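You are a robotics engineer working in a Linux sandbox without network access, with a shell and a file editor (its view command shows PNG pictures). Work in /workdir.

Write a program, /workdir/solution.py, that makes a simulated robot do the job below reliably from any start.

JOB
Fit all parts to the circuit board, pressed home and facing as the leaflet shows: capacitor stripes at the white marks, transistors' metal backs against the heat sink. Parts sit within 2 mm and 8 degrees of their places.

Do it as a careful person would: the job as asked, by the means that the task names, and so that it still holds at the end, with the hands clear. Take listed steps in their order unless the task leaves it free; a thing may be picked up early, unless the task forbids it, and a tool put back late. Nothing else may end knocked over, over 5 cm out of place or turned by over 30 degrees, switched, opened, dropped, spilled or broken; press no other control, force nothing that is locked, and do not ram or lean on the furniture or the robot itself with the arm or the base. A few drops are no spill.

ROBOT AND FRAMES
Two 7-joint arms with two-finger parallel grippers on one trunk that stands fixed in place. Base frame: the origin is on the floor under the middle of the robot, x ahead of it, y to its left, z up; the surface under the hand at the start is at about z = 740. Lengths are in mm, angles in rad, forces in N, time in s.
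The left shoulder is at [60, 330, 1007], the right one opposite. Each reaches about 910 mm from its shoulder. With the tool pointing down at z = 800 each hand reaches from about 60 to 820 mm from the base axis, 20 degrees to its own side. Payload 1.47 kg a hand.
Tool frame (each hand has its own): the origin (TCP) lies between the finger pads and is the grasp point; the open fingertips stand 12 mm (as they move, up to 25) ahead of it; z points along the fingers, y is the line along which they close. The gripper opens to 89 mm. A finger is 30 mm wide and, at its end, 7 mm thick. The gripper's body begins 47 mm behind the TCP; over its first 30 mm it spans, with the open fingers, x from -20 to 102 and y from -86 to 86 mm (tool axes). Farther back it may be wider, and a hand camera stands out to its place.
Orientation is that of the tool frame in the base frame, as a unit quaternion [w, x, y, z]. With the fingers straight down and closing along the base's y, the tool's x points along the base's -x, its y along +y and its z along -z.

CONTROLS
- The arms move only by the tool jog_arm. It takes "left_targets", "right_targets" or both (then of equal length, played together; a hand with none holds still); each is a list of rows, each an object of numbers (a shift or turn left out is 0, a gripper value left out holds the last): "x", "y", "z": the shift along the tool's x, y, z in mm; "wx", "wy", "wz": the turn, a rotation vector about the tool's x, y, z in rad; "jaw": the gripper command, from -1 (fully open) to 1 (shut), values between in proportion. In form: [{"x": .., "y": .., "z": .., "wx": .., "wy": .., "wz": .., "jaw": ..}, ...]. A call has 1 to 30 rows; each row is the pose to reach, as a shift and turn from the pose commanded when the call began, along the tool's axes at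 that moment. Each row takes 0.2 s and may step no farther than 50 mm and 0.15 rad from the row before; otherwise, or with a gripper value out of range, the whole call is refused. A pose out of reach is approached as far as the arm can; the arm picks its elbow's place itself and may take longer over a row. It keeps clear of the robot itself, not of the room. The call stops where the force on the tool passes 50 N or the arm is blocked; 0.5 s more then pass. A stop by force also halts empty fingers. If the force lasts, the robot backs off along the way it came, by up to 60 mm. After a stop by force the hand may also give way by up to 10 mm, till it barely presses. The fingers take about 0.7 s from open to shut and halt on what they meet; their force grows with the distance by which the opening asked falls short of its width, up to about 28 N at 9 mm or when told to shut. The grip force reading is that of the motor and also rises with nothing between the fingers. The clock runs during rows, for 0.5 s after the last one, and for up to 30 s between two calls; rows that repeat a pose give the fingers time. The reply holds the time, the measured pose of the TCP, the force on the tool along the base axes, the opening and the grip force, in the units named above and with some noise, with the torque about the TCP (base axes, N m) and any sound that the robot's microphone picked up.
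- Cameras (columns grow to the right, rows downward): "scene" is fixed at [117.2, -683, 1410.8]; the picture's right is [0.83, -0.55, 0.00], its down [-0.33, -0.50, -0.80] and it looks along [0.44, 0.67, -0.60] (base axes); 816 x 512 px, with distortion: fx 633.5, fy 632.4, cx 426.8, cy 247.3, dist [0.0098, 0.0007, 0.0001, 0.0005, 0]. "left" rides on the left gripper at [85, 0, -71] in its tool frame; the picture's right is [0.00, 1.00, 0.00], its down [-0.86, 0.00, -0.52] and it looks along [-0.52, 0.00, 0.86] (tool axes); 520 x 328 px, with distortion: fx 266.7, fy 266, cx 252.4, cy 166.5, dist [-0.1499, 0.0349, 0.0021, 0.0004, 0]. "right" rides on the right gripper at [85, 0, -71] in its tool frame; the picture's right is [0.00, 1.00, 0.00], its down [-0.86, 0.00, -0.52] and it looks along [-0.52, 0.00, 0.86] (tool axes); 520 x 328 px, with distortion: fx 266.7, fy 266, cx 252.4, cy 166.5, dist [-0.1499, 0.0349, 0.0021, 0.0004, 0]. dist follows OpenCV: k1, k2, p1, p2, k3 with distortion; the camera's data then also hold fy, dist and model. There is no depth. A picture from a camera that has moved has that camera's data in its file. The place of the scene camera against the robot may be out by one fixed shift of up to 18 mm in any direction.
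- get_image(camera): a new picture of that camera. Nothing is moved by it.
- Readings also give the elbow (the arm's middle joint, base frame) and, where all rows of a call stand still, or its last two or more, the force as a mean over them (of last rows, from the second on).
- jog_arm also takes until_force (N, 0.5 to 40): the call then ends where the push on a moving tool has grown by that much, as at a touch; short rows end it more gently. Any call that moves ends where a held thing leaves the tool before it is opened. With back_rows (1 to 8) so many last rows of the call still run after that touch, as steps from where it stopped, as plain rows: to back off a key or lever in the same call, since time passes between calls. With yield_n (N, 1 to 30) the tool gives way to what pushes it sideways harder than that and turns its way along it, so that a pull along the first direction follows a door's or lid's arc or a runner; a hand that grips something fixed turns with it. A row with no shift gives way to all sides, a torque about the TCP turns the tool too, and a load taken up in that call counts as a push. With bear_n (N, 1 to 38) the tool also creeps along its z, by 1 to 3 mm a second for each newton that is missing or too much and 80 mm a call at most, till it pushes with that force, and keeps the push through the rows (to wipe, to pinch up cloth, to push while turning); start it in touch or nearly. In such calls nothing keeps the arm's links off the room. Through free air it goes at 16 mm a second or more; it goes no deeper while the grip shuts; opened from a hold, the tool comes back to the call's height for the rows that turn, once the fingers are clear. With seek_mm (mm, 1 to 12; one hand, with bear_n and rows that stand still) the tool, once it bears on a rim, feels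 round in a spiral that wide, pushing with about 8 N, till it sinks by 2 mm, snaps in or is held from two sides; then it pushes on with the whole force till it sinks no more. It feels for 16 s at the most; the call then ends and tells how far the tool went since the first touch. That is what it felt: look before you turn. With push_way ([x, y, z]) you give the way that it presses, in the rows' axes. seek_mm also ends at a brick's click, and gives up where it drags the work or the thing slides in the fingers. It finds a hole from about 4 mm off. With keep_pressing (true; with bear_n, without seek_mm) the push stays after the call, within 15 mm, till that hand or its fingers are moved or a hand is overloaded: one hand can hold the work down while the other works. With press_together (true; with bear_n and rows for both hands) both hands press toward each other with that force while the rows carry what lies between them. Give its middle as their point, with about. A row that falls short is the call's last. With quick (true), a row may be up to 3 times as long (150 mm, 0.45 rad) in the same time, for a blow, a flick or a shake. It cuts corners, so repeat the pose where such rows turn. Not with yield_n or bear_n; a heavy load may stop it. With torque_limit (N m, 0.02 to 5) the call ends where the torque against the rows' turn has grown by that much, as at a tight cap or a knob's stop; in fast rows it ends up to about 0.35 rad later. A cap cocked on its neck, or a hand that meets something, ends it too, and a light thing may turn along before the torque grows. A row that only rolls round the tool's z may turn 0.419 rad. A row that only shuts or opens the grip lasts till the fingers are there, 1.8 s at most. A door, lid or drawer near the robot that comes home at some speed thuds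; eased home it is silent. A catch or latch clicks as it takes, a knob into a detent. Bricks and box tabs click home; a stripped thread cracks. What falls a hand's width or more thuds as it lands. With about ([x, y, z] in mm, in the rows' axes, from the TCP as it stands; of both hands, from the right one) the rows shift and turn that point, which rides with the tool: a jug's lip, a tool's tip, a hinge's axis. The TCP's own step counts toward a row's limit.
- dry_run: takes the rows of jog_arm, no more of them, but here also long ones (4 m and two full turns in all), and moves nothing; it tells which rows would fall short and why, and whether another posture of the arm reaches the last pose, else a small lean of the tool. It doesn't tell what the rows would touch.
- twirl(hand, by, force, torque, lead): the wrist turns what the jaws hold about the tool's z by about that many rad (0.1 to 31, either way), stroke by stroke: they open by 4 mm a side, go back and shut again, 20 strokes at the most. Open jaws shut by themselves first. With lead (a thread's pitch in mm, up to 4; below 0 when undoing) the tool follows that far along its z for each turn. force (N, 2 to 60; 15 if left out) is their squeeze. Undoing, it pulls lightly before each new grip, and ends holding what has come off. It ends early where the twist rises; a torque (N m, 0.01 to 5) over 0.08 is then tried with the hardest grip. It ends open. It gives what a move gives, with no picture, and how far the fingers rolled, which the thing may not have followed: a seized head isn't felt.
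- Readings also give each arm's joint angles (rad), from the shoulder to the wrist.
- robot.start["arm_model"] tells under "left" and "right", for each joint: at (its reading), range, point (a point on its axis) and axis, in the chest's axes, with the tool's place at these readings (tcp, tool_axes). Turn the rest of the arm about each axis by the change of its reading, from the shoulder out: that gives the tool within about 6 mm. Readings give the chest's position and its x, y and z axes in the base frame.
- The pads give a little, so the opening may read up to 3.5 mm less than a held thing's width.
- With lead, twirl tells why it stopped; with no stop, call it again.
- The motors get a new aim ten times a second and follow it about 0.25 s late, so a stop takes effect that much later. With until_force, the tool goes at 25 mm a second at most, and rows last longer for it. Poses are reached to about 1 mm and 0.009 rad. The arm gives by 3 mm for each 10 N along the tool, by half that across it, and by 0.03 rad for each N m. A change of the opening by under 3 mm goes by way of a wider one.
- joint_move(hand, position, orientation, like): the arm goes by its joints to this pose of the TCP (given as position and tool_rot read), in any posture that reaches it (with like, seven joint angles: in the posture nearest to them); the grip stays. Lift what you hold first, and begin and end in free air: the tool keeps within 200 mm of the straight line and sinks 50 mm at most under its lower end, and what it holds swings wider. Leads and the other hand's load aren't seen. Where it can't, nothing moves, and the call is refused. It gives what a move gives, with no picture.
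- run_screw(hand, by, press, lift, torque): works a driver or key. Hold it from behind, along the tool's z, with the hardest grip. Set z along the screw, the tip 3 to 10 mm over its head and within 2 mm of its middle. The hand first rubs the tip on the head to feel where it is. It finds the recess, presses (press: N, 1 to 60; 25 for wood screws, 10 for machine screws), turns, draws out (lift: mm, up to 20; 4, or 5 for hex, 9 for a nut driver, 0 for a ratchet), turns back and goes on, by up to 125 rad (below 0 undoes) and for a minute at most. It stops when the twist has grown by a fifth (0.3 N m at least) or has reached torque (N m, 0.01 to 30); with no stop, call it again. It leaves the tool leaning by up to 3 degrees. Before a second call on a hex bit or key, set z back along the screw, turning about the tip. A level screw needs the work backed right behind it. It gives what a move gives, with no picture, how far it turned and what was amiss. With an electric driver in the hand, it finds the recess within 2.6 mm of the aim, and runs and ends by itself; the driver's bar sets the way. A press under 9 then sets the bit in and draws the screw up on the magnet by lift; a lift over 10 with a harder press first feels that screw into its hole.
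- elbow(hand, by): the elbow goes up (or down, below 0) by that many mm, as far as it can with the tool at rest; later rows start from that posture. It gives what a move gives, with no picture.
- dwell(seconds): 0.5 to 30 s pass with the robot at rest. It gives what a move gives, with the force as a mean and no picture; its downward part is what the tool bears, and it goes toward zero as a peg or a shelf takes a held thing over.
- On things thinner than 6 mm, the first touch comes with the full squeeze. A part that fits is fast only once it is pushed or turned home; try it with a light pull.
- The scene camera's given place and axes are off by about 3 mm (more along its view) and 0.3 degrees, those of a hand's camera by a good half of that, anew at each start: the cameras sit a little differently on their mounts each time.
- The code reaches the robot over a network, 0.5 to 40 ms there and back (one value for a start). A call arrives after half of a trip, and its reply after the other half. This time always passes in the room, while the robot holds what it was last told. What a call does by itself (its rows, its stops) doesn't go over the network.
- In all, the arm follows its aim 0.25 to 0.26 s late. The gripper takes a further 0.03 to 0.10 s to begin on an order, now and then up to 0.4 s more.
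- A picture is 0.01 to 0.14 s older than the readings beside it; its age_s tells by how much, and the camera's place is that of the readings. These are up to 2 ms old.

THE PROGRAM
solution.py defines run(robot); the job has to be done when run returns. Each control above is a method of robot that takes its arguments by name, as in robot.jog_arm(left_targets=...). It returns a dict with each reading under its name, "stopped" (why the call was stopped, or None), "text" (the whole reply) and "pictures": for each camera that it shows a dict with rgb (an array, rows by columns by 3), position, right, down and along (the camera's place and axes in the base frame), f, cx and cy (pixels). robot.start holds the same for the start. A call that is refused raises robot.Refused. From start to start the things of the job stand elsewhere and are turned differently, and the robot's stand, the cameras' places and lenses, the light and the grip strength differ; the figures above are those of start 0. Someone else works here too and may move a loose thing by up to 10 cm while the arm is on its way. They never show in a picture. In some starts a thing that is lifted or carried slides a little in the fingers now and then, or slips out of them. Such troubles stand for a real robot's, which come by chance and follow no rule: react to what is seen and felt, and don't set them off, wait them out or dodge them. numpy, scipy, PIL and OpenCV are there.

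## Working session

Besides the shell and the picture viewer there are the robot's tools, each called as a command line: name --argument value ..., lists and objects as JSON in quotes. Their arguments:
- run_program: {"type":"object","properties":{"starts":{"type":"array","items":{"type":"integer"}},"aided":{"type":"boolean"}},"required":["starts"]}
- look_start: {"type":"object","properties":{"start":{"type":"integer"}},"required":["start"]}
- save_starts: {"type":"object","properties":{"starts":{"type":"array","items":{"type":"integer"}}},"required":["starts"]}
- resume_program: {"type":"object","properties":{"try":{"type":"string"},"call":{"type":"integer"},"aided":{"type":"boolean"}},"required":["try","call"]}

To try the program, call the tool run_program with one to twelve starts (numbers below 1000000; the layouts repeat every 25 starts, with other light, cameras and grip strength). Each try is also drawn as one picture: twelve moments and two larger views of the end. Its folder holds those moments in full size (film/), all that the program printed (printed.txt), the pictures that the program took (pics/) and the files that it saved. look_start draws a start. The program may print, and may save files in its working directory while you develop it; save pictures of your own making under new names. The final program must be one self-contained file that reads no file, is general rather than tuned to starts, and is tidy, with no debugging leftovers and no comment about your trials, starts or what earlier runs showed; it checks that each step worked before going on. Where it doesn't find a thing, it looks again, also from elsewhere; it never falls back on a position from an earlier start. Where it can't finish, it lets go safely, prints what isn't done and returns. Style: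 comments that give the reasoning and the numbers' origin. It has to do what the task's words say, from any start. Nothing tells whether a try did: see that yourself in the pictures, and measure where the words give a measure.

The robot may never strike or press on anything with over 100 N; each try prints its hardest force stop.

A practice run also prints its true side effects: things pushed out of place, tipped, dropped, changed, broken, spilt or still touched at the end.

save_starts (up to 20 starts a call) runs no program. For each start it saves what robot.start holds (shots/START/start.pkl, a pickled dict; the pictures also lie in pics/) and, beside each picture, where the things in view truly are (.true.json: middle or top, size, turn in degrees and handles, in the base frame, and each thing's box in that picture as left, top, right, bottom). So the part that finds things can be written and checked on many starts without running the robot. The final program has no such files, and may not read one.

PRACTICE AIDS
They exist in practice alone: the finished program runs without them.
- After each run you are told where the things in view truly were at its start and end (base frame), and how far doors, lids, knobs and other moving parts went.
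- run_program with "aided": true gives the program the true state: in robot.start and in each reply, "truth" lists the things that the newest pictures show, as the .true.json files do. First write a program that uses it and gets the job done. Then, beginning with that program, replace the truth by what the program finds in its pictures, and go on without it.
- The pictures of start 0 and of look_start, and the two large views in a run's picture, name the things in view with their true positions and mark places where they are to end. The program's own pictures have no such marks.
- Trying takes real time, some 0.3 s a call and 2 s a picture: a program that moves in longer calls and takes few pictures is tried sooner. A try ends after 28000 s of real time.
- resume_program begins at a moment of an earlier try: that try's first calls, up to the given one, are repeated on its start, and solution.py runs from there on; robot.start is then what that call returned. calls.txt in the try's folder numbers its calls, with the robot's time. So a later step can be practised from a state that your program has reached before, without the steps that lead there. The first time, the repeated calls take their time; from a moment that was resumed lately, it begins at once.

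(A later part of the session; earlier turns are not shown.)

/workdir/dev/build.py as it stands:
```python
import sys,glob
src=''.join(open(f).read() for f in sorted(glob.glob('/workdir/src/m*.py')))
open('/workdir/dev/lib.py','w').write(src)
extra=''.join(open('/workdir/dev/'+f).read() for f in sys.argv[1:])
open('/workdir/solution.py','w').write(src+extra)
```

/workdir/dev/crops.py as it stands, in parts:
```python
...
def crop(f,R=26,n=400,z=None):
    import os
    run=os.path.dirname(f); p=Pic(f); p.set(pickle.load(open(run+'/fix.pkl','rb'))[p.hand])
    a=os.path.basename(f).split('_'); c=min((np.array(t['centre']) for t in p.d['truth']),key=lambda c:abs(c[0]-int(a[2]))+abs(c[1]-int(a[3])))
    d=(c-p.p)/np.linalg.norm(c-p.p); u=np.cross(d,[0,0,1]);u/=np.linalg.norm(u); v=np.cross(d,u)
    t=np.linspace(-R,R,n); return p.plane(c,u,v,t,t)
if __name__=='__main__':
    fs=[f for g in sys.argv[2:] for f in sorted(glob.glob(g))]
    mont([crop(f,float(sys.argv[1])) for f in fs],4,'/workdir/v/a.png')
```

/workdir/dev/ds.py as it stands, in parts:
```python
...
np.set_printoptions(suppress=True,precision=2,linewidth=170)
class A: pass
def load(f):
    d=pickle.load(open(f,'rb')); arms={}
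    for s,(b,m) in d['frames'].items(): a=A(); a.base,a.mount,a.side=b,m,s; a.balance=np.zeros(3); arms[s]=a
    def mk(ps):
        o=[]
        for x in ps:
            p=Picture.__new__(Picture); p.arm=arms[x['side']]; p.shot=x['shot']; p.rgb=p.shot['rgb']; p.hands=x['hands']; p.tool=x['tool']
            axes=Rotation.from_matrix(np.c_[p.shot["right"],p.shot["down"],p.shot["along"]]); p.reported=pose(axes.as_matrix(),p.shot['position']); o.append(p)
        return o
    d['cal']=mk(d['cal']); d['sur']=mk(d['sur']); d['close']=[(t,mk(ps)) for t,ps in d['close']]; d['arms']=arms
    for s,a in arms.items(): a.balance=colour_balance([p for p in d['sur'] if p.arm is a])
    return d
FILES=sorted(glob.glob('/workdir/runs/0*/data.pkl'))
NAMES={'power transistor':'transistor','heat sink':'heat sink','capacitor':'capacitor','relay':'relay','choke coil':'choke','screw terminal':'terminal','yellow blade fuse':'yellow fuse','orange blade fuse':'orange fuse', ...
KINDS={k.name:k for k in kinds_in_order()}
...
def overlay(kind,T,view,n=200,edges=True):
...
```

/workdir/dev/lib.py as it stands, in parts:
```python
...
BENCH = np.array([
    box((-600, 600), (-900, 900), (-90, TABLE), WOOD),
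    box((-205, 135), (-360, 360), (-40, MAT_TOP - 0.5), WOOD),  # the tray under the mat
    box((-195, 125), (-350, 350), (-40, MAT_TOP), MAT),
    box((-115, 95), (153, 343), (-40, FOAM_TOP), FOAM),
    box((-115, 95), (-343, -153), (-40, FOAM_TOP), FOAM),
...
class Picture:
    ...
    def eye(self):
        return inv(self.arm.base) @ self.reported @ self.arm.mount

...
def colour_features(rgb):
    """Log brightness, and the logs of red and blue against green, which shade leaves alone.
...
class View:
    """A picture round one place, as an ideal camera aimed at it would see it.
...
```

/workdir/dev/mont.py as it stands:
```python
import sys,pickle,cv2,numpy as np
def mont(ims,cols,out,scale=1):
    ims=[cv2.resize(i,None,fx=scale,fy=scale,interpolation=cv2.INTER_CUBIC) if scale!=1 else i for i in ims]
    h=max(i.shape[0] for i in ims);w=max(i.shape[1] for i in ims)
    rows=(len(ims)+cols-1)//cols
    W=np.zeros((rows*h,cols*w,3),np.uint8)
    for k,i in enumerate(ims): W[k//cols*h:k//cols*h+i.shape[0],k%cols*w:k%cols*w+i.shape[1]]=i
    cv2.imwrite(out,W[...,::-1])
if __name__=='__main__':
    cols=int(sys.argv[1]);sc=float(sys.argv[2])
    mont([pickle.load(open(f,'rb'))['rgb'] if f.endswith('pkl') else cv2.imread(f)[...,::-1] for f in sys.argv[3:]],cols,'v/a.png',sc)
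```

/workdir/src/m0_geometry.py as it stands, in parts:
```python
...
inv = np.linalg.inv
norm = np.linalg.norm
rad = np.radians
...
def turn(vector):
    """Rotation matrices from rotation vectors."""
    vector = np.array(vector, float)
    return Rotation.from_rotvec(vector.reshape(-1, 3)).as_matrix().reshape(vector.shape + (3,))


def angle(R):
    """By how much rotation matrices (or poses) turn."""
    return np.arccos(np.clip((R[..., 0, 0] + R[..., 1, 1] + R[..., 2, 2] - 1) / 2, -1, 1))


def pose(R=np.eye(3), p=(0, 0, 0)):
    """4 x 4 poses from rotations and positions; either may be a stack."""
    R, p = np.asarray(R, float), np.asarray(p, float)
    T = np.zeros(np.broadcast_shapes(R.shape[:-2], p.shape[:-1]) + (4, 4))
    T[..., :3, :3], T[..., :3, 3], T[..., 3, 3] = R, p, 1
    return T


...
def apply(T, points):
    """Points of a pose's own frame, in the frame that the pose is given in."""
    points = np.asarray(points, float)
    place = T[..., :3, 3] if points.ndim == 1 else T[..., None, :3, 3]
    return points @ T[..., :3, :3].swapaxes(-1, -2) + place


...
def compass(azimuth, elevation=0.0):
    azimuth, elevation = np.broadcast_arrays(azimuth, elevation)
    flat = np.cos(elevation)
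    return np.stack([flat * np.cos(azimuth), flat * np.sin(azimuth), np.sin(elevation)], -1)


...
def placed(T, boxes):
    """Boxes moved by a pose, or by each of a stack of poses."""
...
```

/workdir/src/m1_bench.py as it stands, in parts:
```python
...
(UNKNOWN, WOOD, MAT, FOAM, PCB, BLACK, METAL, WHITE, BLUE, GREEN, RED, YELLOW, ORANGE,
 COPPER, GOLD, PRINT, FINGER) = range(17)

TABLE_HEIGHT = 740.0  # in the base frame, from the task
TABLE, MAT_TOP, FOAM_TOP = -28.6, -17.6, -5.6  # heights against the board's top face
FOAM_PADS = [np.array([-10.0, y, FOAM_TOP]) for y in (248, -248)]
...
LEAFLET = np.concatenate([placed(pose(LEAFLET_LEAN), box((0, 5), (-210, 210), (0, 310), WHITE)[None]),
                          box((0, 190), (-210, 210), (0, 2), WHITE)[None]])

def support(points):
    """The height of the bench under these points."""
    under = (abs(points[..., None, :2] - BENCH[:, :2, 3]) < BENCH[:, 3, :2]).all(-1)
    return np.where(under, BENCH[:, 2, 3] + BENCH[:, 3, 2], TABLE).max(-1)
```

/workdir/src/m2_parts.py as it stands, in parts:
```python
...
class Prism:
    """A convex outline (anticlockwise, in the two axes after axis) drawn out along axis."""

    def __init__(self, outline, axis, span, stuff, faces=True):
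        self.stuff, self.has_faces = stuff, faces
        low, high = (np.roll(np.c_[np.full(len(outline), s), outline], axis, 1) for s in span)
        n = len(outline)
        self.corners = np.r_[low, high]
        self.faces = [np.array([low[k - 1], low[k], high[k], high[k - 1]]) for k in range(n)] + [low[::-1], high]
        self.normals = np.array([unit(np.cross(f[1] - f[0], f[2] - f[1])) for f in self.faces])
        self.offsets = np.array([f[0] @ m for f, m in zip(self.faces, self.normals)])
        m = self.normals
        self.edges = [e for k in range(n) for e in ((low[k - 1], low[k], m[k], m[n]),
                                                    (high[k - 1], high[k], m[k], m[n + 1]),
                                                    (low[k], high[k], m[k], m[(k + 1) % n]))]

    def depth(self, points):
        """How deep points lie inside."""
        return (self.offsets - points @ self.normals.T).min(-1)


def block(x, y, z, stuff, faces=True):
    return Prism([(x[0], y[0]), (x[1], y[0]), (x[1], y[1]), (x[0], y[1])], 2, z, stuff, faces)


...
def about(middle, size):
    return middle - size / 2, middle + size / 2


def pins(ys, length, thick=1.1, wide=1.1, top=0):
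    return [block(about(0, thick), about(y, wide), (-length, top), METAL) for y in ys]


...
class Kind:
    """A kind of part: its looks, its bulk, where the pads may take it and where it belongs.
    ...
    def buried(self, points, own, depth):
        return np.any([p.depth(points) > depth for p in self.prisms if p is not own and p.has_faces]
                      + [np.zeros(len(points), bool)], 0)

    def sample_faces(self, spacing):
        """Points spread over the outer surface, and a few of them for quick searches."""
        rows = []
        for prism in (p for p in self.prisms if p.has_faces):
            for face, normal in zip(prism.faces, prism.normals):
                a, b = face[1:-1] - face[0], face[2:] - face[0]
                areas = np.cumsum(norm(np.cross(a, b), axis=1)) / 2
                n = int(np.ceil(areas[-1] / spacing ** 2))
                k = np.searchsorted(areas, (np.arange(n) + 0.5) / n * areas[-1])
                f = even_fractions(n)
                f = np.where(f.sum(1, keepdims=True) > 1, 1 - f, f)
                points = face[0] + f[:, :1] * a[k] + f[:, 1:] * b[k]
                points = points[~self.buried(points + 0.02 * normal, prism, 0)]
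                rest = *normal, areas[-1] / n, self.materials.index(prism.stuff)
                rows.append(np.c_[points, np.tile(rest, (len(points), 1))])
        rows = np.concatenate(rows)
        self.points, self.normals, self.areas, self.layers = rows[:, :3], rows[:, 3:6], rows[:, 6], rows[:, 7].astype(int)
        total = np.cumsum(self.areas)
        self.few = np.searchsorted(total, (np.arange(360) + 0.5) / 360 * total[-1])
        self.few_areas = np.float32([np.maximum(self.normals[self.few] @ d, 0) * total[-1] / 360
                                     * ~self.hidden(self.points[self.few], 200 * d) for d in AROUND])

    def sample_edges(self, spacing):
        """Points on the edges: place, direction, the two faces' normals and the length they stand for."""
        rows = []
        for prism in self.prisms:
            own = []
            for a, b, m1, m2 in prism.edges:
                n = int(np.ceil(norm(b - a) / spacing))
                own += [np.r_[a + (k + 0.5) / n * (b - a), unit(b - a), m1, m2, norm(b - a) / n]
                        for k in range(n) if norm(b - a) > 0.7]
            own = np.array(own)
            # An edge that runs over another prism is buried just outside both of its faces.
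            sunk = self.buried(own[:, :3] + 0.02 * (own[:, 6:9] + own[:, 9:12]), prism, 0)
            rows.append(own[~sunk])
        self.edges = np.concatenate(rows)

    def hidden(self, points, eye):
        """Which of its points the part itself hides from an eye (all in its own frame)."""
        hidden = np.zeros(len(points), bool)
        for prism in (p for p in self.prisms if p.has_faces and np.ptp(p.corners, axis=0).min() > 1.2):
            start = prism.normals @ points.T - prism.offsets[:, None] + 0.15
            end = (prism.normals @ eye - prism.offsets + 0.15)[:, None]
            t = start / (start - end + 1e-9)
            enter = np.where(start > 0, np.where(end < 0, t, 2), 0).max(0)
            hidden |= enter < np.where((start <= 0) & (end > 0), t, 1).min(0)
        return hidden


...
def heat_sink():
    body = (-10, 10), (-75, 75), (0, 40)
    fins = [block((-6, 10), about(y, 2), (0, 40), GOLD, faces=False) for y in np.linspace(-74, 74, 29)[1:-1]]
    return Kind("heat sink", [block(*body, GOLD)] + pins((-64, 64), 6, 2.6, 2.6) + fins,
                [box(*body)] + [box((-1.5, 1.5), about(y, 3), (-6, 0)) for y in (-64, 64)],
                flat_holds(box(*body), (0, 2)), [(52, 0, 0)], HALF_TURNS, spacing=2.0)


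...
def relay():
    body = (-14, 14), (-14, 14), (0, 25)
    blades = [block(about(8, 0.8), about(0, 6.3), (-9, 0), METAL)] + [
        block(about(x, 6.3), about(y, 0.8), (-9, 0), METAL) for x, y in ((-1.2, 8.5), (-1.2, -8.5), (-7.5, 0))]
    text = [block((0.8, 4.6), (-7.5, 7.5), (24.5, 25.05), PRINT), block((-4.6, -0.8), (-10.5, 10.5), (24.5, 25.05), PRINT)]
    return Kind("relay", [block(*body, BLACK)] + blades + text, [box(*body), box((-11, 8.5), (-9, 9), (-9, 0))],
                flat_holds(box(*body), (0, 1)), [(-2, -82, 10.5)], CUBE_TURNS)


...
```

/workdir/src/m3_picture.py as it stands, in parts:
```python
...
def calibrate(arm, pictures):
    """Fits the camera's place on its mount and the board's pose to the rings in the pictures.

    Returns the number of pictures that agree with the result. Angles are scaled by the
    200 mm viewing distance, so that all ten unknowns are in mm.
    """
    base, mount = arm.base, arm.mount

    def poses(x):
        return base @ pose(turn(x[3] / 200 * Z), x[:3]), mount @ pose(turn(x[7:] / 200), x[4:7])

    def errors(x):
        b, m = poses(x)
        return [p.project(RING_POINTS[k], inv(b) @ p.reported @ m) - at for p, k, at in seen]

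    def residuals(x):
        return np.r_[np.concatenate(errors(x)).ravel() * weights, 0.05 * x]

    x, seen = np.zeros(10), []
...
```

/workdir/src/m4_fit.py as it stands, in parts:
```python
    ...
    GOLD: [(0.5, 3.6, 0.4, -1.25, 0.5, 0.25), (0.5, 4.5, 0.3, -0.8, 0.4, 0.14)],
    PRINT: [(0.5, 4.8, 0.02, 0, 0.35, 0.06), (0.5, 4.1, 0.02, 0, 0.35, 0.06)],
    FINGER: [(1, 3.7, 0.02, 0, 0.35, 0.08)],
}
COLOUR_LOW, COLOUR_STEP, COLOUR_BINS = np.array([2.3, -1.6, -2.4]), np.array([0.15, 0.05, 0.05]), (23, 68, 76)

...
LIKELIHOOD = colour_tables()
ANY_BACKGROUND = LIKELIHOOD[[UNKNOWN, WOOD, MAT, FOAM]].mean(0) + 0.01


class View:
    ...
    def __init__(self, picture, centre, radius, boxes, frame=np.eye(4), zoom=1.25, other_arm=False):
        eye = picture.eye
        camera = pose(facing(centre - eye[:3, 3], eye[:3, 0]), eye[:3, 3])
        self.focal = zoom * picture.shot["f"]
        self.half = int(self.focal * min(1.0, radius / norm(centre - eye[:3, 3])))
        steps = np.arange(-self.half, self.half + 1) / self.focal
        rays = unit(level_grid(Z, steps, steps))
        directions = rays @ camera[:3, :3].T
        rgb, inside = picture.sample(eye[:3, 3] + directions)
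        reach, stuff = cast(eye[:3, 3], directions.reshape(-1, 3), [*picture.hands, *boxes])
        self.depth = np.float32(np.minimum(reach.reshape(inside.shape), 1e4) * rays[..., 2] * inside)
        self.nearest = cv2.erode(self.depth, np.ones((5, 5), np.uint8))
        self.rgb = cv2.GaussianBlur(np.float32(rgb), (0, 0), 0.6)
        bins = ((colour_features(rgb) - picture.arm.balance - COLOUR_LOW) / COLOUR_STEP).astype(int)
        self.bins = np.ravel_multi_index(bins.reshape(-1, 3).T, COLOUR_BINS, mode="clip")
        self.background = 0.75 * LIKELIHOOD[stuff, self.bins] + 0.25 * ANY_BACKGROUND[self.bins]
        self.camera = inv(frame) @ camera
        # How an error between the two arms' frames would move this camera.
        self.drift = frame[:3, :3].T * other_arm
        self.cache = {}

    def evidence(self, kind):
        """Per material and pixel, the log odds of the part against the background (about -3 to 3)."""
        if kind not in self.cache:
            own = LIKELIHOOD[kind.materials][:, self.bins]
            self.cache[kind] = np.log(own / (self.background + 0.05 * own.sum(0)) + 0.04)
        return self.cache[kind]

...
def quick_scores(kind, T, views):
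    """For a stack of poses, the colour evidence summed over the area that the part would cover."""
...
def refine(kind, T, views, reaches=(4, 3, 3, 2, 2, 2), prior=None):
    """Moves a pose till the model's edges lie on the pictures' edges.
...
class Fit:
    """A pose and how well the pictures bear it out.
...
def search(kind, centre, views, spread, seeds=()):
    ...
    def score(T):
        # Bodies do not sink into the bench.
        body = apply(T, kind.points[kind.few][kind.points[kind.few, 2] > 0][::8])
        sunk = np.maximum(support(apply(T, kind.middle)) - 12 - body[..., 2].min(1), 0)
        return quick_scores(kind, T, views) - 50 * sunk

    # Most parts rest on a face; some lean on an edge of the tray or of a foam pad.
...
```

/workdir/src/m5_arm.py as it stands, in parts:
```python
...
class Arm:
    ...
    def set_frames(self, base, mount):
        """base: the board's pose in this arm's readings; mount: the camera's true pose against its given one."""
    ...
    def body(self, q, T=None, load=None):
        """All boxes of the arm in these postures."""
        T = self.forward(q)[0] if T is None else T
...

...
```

```bash
cd /workdir; python3 - <<'E'
import re
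s=open('src/m3_picture.py').read()
s=s.replace('''    200 mm viewing distance, so that all ten unknowns are in mm.
    """
    base, mount = arm.base, arm.mount

    def poses(x):
        return base @ pose(turn(x[3] / 200 * Z), x[:3]), mount @ pose(turn(x[7:] / 200), x[4:7])
''','''    200 mm viewing distance, so that all ten unknowns are in mm. A roll of the camera looks
    much like a turn of the board; by the task it is under 0.2 degrees, so it is held small.
    """
    base, stiffness = arm.base, np.repeat([0.05, 0.4, 2.0], [4, 3, 3])

    def poses(x):
        return base @ pose(turn(x[3] / 200 * Z), x[:3]), pose(turn(x[7:] / 200), x[4:7])
''')
s=s.replace("* weights, 0.05 * x]","* weights, stiffness * x]")
open('src/m3_picture.py','w').write(s)
s=open('dev/ds.py').read()
s=s.replace("class A: pass","class A:\n    def set_frames(s,b,m): s.base,s.mount=b,m")
s=s.replace("    for s,a in arms.items(): a.balance=","""    import os
    if os.path.exists(f+'.fr'): fr=pickle.load(open(f+'.fr','rb'))
    else:
        for s,a in arms.items(): calibrate(a,[p for p in d['cal'] if p.arm is a])
        fr={s:(a.base,a.mount) for s,a in arms.items()}; pickle.dump(fr,open(f+'.fr','wb'))
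    for s,a in arms.items(): a.set_frames(*fr[s])
    for s,a in arms.items(): a.balance=""")
open('dev/ds.py','w').write(s)
E
python3 dev/build.py x_collect.py; cd dev; export OMP_NUM_THREADS=1 OPENBLAS_NUM_THREADS=1; time python3 t_fit.py
```

```text
transistor   20/22 dp [-0.15  0.07 -0.57] ±[0.5  0.3  0.39] da ±[1.53 0.99] colour [-1.05  0.01] outl [0.42 0.5 ] lead [52. 80. 82.] t 0.6
      009_start24 0 [  1.  -4. -12.] [-7. 32.] 0 -1.17 0.22 25
      009_start3 1 [-3.  2. -1.] [ 2. 11.] 0 -0.62 0.41 23
heat sink    1/11 dp [-2.13  1.57 -1.08] ±[0. 0. 0.] da ±[0. 0.] colour [1.28 1.28] outl [0.56 0.56] lead [710.] t 1.4
      009_start0 1 [ 3.  3. -5.] [-1. 14.] 104 1.52 0.48 410
      009_start11 3 [ 5. -4. -5.] [-180.  -41.] 104 1.60 0.47 111
      009_start18 3 [ -0.   4. -10.] [ 180. -179.] 180 1.74 0.42 155
      009_start2 1 [ 10.   0. -11.] [178. -23.] 94 1.55 0.44 166
      009_start22 2 [ 1.  1. -4.] [0. 2.] 0 1.45 0.43 723
      009_start24 2 [-1. -3. -4.] [1. 2.] 0 1.63 0.45 484
      009_start3 2 [-10.  -4.  -8.] [177.   4.] 90 1.21 0.46 588
      009_start4 0 [ 0. -1. -9.] [-1.  6.] 104 1.26 0.49 2420
      009_start7 1 [-0. -5. -5.] [ 1. -5.] 103 1.85 0.29 1691
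      009_start9 2 [ -2.   0. -10.] [-1.  3.] 0 1.81 0.42 475
capacitor    27/33 dp [ 0.17 -0.02 -1.56] ±[0.74 0.65 0.62] da ±[3.24 2.4 ] colour [1.13 1.69] outl [0.32 0.46] lead [10. 33. 50.] t 0.7
      009_start0 8 [-1. -0. -4.] [ 9. -1.] 90 2.38 0.48 21
      009_start0 12 [-0. -1. -3.] [ 9. -1.] 180 1.87 0.45 inf
      009_start11 11 [-0. -0. -1.] [-13.  -1.] 121 2.18 0.36 20
      009_start2 11 [ 3. 11. -1.] [-100.  -81.] 180 1.07 0.13 6
      009_start4 8 [ 1. -0. -1.] [18. -2.] 90 2.08 0.43 30
      009_start4 11 [ 1. -1. -2.] [11. -0.] 38 2.09 0.51 68
relay        2/11 dp [ 0.08  0.38 -1.65] ±[0.14 0.5  0.99] da ±[0.51 1.69] colour [0.47 0.67] outl [0.34 0.38] lead [ 98. 116.] t 0.7
      009_start0 7 [ 1.  0. -4.] [180.   5.] 0 1.09 0.37 7
      009_start11 10 [-3.  0. -2.] [76.  3.] 90 1.25 0.31 62
      009_start18 7 [-2.  1.  0.] [-140.   33.] 0 0.76 0.17 86
      009_start22 7 [-0. -1. -2.] [-180.   -2.] 8 1.87 0.37 32
      009_start24 12 [ 1. -2. -4.] [-71. -71.] 90 1.15 0.19 0
      009_start3 9 [-1. -2. -1.] [162.  29.] 0 0.75 0.21 2
      009_start4 7 [ 1. -0. -0.] [-179.   10.] 0 0.73 0.37 25
      009_start7 12 [ 1.  2. -2.] [-108.    9.] 90 1.16 0.30 182
      009_start8 8 [ 1. -1. -2.] [180.   1.] 0 0.84 0.48 65
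choke        11/11 dp [ 0.23 -0.12 -1.75] ±[0.72 0.46 0.52] da ±[1.83 1.85] colour [1.26 1.35] outl [0.36 0.41] lead [238. 291. 299.] t 0.8
terminal     21/22 dp [-0.14 -0.12 -0.81] ±[0.6  0.29 0.36] da ±[0.65 1.09] colour [2.01 2.21] outl [0.51 0.56] lead [54. 67. 76.] t 0.6
      009_start18 4 [-2.  0. -5.] [ -0. -70.] 90 2.23 0.29 17
yellow fuse  10/11 dp [ 0.   -0.07 -1.38] ±[0.58 0.34 0.2 ] da ±[0.5  0.81] colour [1.08 2.12] outl [0.46 0.59] lead [496. 535. 631.] t 0.6
      009_start22 6 [-8.  2. -2.] [ -0. -23.] 87 0.90 0.33 21
orange fuse  11/11 dp [-0.21 -0.02 -1.21] ±[0.7  0.41 0.32] da ±[0.34 1.16] colour [1.08 2.09] outl [0.43 0.53] lead [368. 480. 483.] t 0.6
logic card   9/11 dp [-0.39  0.01 -1.35] ±[0.53 0.24 0.96] da ±[0.67 0.87] colour [1.06 1.26] outl [0.4  0.45] lead [362. 380. 406.] t 0.7
      009_start0 3 [-1. -0. -4.] [-1.  1.] 0 1.73 0.36 628
      009_start11 4 [ 0.  0. -2.] [-1. 10.] 0 1.31 0.35 490
real	1m27.405s
user	2m31.402s
sys	0m1.956s
```

```bash
cd /workdir/dev; export OMP_NUM_THREADS=1 OPENBLAS_NUM_THREADS=1; ls ../runs/007_start5 ../runs/008_start5; cat > t3.py <<'E'
from ds import *
res=pickle.load(open('fits.pkl','rb'))
name=sys.argv[1]; n=int(sys.argv[2]); lo,hi=int(sys.argv[3]),int(sys.argv[4]); cols=int(sys.argv[5]); edges=len(sys.argv)<7
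D={}; ims=[]
for x in [x for x in res if name in x[2]][lo:hi]:
    d=D.setdefault(x[0],None) or load(x[0]); D[x[0]]=d
    k=KINDS[x[2]]; t,ps=d['close'][x[1]]
    c=np.array(t['centre'])-d['b0']
    print(x[0].split('/')[3],x[1],t['centre'],t['yaw'],t['tilt'],x[4])
    for p in ps[:3]:
        v=View(p,c,k.radius+8,BENCH,zoom=3); ims.append(overlay(k,x[3],v,n,edges))
mont(ims,cols,'/workdir/v/a.png')
E
python3 t3.py sink 400 0 3 3
```

```text
../runs/007_start5:
calls.txt
film
film.png
grip0.pkl
grip1.pkl
insp0.pkl
insp1.pkl
insp2.pkl
own0.pkl
pics
printed.txt
solution.py

../runs/008_start5:
calls.txt
film
film.png
ho0.pkl
ho1.pkl
ho2.pkl
ho3.pkl
ho4.pkl
ho5.pkl
own0.pkl
pics
printed.txt
solution.py
009_start0 1 [682.0, 232.0, 761.0] 74.0 104 (array([ 2.91,  3.25, -4.76]), array([-1.31, 13.66]))
009_start11 3 [642.0, 222.0, 758.0] 80.0 104 (array([ 5.28, -3.55, -5.34]), array([-179.97,  -41.35]))
009_start18 3 [604.0, 173.0, 763.0] 90.0 180 (array([ -0.3 ,   4.18, -10.27]), array([ 179.7 , -178.76]))
```

View /workdir/v/a.png

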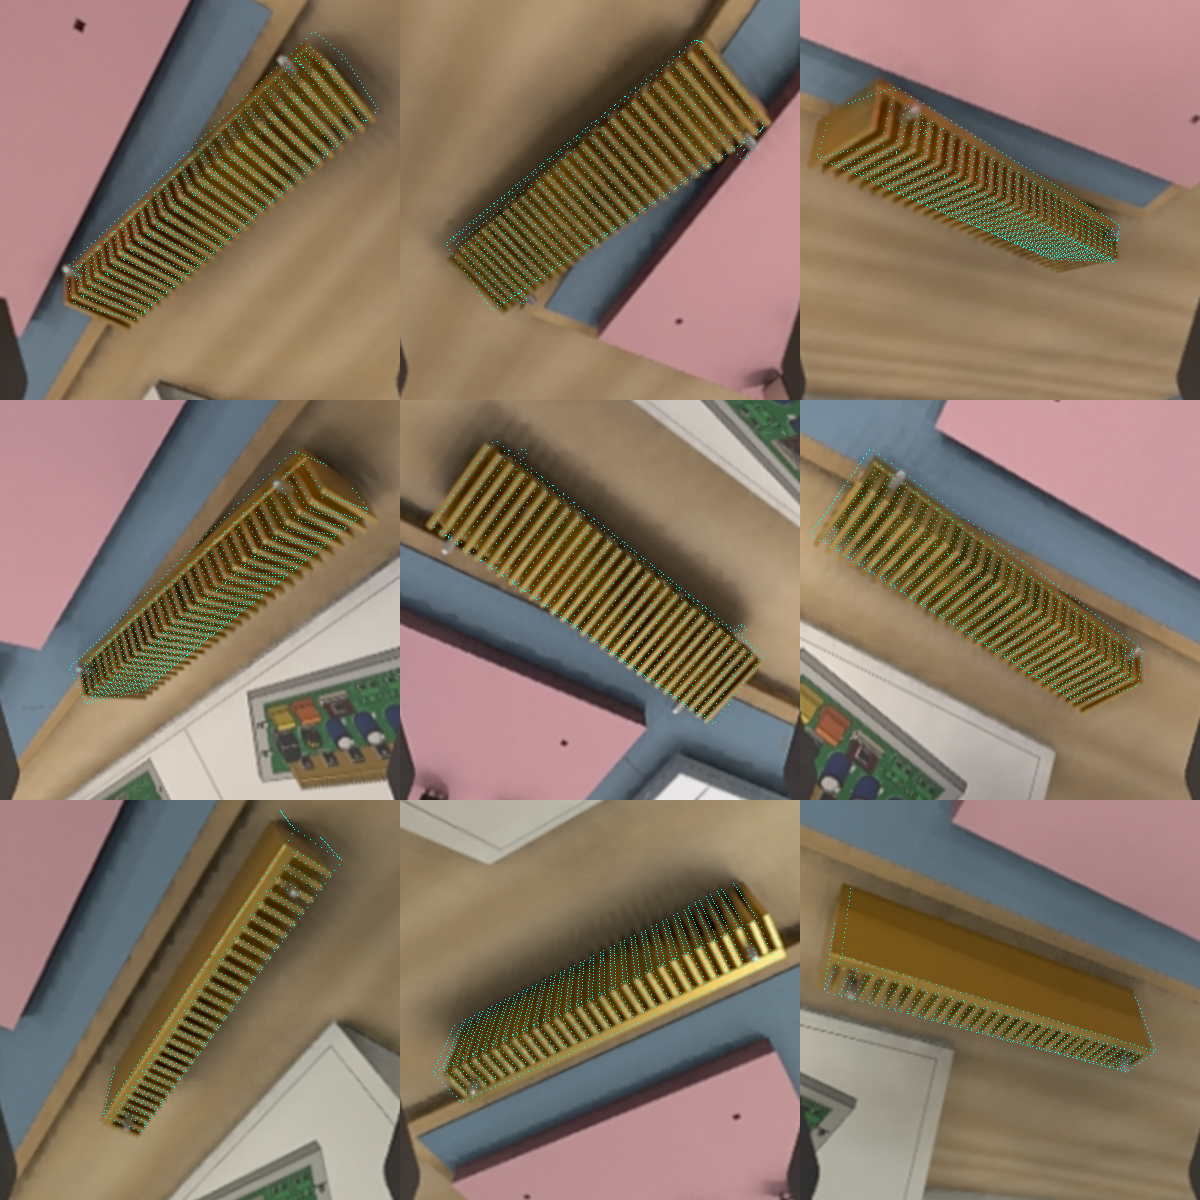

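```bash
cd /workdir/dev; export OMP_NUM_THREADS=1 OPENBLAS_NUM_THREADS=1; python3 t3.py relay 200 0 11 6 x
```

```text
009_start0 7 [429.0, -176.0, 768.0] -145.0 0 (array([ 0.78,  0.16, -3.53]), array([179.82,   4.56]))
009_start11 10 [676.0, -287.0, 754.0] -136.0 90 (array([-3.13,  0.2 , -1.55]), array([75.82,  3.03]))
009_start18 7 [607.0, -146.0, 757.0] 27.0 0 (array([-2.07,  0.77,  0.47]), array([-139.78,   32.98]))
009_start2 6 [452.0, 1.0, 768.0] 81.0 0 (array([-0.06, -0.12, -2.63]), array([0.84, 5.62]))
009_start22 7 [803.0, -121.0, 769.0] 105.0 8 (array([-0.1 , -0.75, -2.4 ]), array([-179.96,   -1.92]))
009_start24 12 [283.0, -358.0, 754.0] -69.0 90 (array([ 1.36, -2.43, -4.09]), array([-70.74, -70.63]))
009_start3 9 [453.0, -339.0, 768.0] 48.0 0 (array([-0.92, -1.82, -1.08]), array([161.59,  29.46]))
009_start4 7 [362.0, -113.0, 768.0] -95.0 0 (array([ 0.65, -0.32, -0.47]), array([-179.1,    9.9]))
009_start7 12 [568.0, -337.0, 754.0] -15.0 90 (array([ 0.54,  1.59, -1.96]), array([-108.43,    9.26]))
009_start8 8 [260.0, -192.0, 768.0] 22.0 0 (array([ 0.7 , -0.67, -2.5 ]), array([179.7 ,   1.05]))
009_start9 10 [348.0, -274.0, 768.0] -79.0 0 (array([ 0.22,  0.88, -0.66]), array([-0.18,  2.24]))
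```

View /workdir/v/a.png

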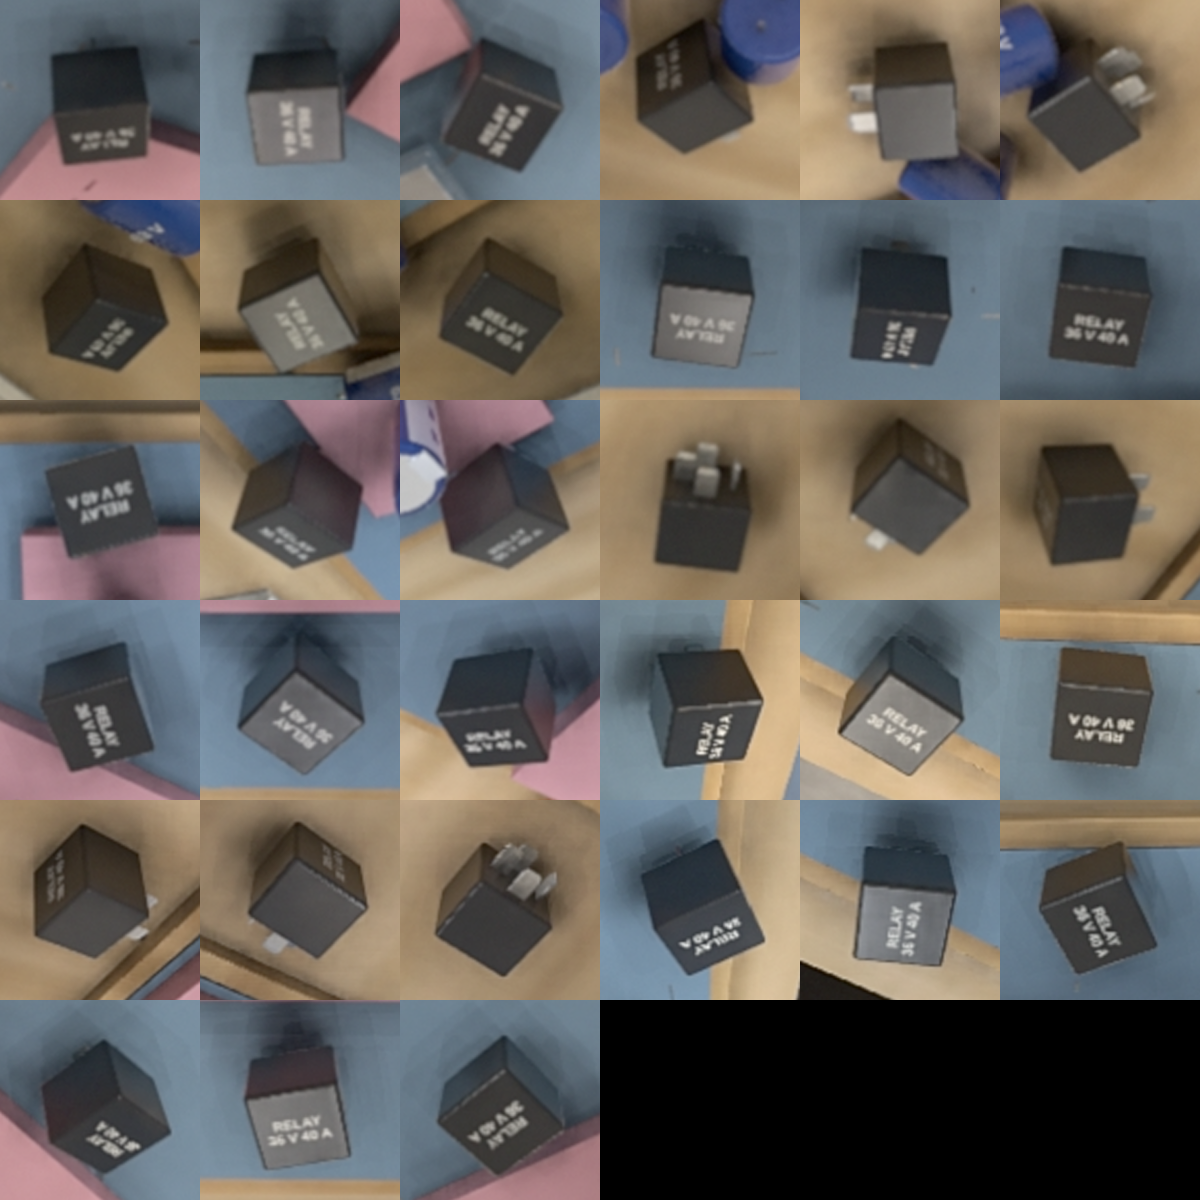

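```bash
cd /workdir; python3 - <<'E'
s=open('src/m1_bench.py').read()
s=s.replace("TABLE, MAT_TOP, FOAM_TOP = -28.6, -17.6, -5.6","TABLE, MAT_TOP, FOAM_TOP = -30.0, -19.0, -7.0")
s=s.replace(" COPPER, GOLD, PRINT, FINGER) = range(17)"," COPPER, GOLD, FINS, PRINT, PIN, FINGER) = range(19)")
a=s.index("def support(points):")
s=s[:a]+'''def height_map():
    """The bench's height at each whole mm, from -500 to 500 both ways."""
    heights = np.full((1001, 1001), TABLE, np.float32)
    for b in BENCH[1:]:
        (i0, j0), (i1, j1) = (np.int32(500 + b[:2, 3] + s * b[3, :2]) for s in (-1, 1))
        heights[i0:i1, j0:j1] = np.maximum(heights[i0:i1, j0:j1], b[2, 3] + b[3, 2])
    return cv2.erode(heights, np.ones((5, 5), np.uint8))  # steps are known to 2 mm only


HEIGHTS = height_map()


def support(points):
    """The height of the bench under these points."""
    at = np.clip(points[..., :2] + 500, 0, 1000).astype(int)
    return HEIGHTS[at[..., 0], at[..., 1]]
'''
open('src/m1_bench.py','w').write(s)

s=open('src/m2_parts.py').read()
s=s.replace("(-length, top), METAL) for y in ys]","(-length, top), PIN) for y in ys]")
s=s.replace('''    fins = [block((-6, 10), about(y, 2), (0, 40), GOLD, faces=False) for y in np.linspace(-74, 74, 29)[1:-1]]
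    return Kind("heat sink", [block(*body, GOLD)] + pins((-64, 64), 6, 2.6, 2.6) + fins,
''','''    fins = block((-6, 10.05), (-73, 73), (-0.05, 40.05), FINS, edges=False)
    return Kind("heat sink", [block(*body, GOLD), fins] + pins((-64, 64), 6, 2.6, 2.6),
''')
s=s.replace('''stuff, faces=True):
        self.stuff, self.has_faces = stuff, faces''','''stuff, edges=True):
        self.stuff = stuff''')
s=s.replace('''(low[k], high[k], m[k], m[(k + 1) % n]))]''','''(low[k], high[k], m[k], m[(k + 1) % n])) if edges]''')
s=s.replace('''def block(x, y, z, stuff, faces=True):
    return Prism([(x[0], y[0]), (x[1], y[0]), (x[1], y[1]), (x[0], y[1])], 2, z, stuff, faces)''','''def block(x, y, z, stuff, edges=True):
    return Prism([(x[0], y[0]), (x[1], y[0]), (x[1], y[1]), (x[0], y[1])], 2, z, stuff, edges)''')
s=s.replace('''        return np.any([p.depth(points) > depth for p in self.prisms if p is not own and p.has_faces]
                      + [np.zeros(len(points), bool)], 0)''','''        return np.any([p.depth(points) > depth for p in self.prisms if p is not own], 0)''')
s=s.replace("for prism in (p for p in self.prisms if p.has_faces):","for prism in self.prisms:")
s=s.replace("if p.has_faces and np.ptp","if np.ptp")
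s=s.replace('''        for prism in self.prisms:
            own = []''','''        for prism in (p for p in self.prisms if p.edges):
            own = []''')
s=s.replace('''            sunk = self.buried(own[:, :3] + 0.02 * (own[:, 6:9] + own[:, 9:12]), prism, 0)''','''            sunk = self.buried(own[:, :3] + 0.1 * (own[:, 6:9] + own[:, 9:12]), prism, 0)''')
s=s.replace("(24.5, 25.05), PRINT)","(24.5, 25.05), PRINT, False)")
s=s.replace("(-9, 0), METAL)","(-9, 0), PIN)")
open('src/m2_parts.py','w').write(s)

s=open('src/m4_fit.py').read()
s=s.replace("    PRINT: [","    FINS: [(0.5, 3.6, 0.4, -1.25, 0.5, 0.25), (0.5, 4.5, 0.3, -0.8, 0.4, 0.14)],\n    PIN: [(0.6, 5, 0.03, -0.03, 0.4, 0.08), (0.4, 4.6, 0.1, -0.1, 0.5, 0.2)],\n    PRINT: [")
s=s.replace("COLOUR_LOW, COLOUR_STEP, COLOUR_BINS =","DETAIL = np.full(19, 0.1); DETAIL[[FINS, PRINT, PIN, UNKNOWN]] = 0.8, 0.85, 0.6, 0.3\nCOLOUR_LOW, COLOUR_STEP, COLOUR_BINS =")
s=s.replace('''        bins = ((colour_features(rgb) - picture.arm.balance - COLOUR_LOW) / COLOUR_STEP).astype(int)
''','''        self.features = colour_features(rgb) - picture.arm.balance
        # Bright detail under 4.5 mm wide: print, fins and pins. Steps between plain areas don't count.
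        size = 2 * int(2.25 * self.focal / norm(centre - eye[:3, 3]) + 0.5) + 1
        fine = cv2.morphologyEx(cv2.GaussianBlur(np.float32(self.features[..., 0]), (0, 0), 0.6),
                                cv2.MORPH_TOPHAT, np.ones((size, size), np.uint8))
        self.detail = np.clip(cv2.dilate(fine, np.ones((3, 3), np.uint8)).ravel() / 0.2 - 0.5, 0, 1)
        bins = ((self.features - COLOUR_LOW) / COLOUR_STEP).astype(int)
''')
s=s.replace('''        self.background = 0.75 * LIKELIHOOD[stuff, self.bins] + 0.25 * ANY_BACKGROUND[self.bins]
''','''        self.stuff = stuff
        self.background = (0.75 * self.likelihood(stuff)
                           + 0.25 * self.likelihood(np.c_[[UNKNOWN, WOOD, MAT, FOAM]]).mean(0) + 0.002)
''')
s=s.replace('''ANY_BACKGROUND = LIKELIHOOD[[UNKNOWN, WOOD, MAT, FOAM]].mean(0) + 0.01
''','')
s=s.replace('''    def evidence(self, kind):''','''    def likelihood(self, stuff):
        return LIKELIHOOD[stuff, self.bins] * (1 - DETAIL[stuff] + (2 * DETAIL[stuff] - 1) * self.detail)

    def evidence(self, kind):''')
s=s.replace("own = LIKELIHOOD[kind.materials][:, self.bins]","own = self.likelihood(np.c_[kind.materials])")
s=s.replace('''        body = apply(T, kind.points[kind.few][kind.points[kind.few, 2] > 0][::8])
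        sunk = np.maximum(support(apply(T, kind.middle)) - 12 - body[..., 2].min(1), 0)
        return quick_scores(kind, T, views) - 50 * sunk
''','''        body = apply(T, kind.points[kind.few][kind.points[kind.few, 2] > 0][::3])
        sunk = np.maximum((support(body) - body[..., 2]).max(1) - 1.5, 0)
        return quick_scores(kind, T, views) - 0.05 * kind.areas.sum() * sunk
''')
open('src/m4_fit.py','w').write(s)
s=open('dev/ds.py').read()
s=s.replace("d['arms']=arms\n","d['arms']=arms; d['b0'][2]=770.\n")
open('dev/ds.py','w').write(s)
E
cat > dev/gt.py <<'E'
# truth-seeded poses
from ds import *
import multiprocessing as mp
def cands(k,t,b0):
    c=(k.corners.max(0)+k.corners.min(0))/2; out=[]
    tl=rad(t['tilt'])
    for a in rad(np.arange(0,360,2.)) if 2<t['tilt']<178 else [0]:
        R=turn(tl*compass(a)); R=turn((rad(t['yaw'])-np.arctan2(R[1,0],R[0,0]))*Z)@R@turn(np.pi/2*Z)
        out.append(pose(R,np.array(t['centre'])-b0-R@c))
    return np.array(out),c
def one(f):
    d=load(f); out=[]
    for n,(t,ps) in enumerate(d['close']):
        k=KINDS[NAMES[t['name']]]
        if not ps: continue
        C,c=cands(k,t,d['b0']); cen=np.array(t['centre'])-d['b0']
        views=[View(p,cen,k.radius+14,np.r_[BENCH,placed(d['leaflet'],LEAFLET)]) for p in ps]
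        sc=quick_scores(k,C,views); order=np.argsort(-sc); S=[]
        for i in order:
            if len(S)<5 and all(angle(inv(C[i])@s)>0.12 for s in S): S.append(C[i])
        def prior(T):
            R=T[:3,:3]@turn(-np.pi/2*Z)
            dy=(np.arctan2(R[1,0],R[0,0])-rad(t['yaw'])+np.pi)%(2*np.pi)-np.pi
            return np.r_[(apply(T,c)-cen)*3, dy*np.hypot(R[0,0],R[1,0])*600,(np.arccos(np.clip(R[2,2],-1,1))-rad(t['tilt']))*600]
        fits=sorted([Fit(k,*refine(k,T,views,(3,3,2,2,2,2),prior=prior)) for T in S],key=lambda f:-f.score)
        out.append(((f,n),fits[0].pose))
    return out
if __name__=='__main__':
    with mp.Pool(2) as P: res=dict(sum(P.map(one,FILES),[]))
    pickle.dump(res,open('gt.pkl','wb'))
E
cat > dev/t3.py <<'E'
from ds import *
gt=pickle.load(open('gt.pkl','rb'))
name=sys.argv[1]; n=int(sys.argv[2]); lo,hi=int(sys.argv[3]),int(sys.argv[4]); cols=int(sys.argv[5]); edges=len(sys.argv)<7
ims=[];i=0
for f in FILES:
    d=load(f)
    for m,(t,ps) in enumerate(d['close']):
        k=KINDS[NAMES[t['name']]]
        if name not in k.name or not ps: continue
        i+=1
        if not lo<i<=hi: continue
        T=gt[f,m]; c=apply(T,k.middle)
        for p in ps[:3]: ims.append(overlay(k,T,View(p,c,k.radius+6,BENCH,zoom=3),n,edges))
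mont(ims,cols,'/workdir/v/a.png')
E
python3 dev/build.py x_collect.py; cd dev; export OMP_NUM_THREADS=1 OPENBLAS_NUM_THREADS=1; time python3 gt.py;  python3 t3.py sink 400 2 6 3
```

```text
real	0m31.824s
user	0m53.871s
sys	0m0.717s
```

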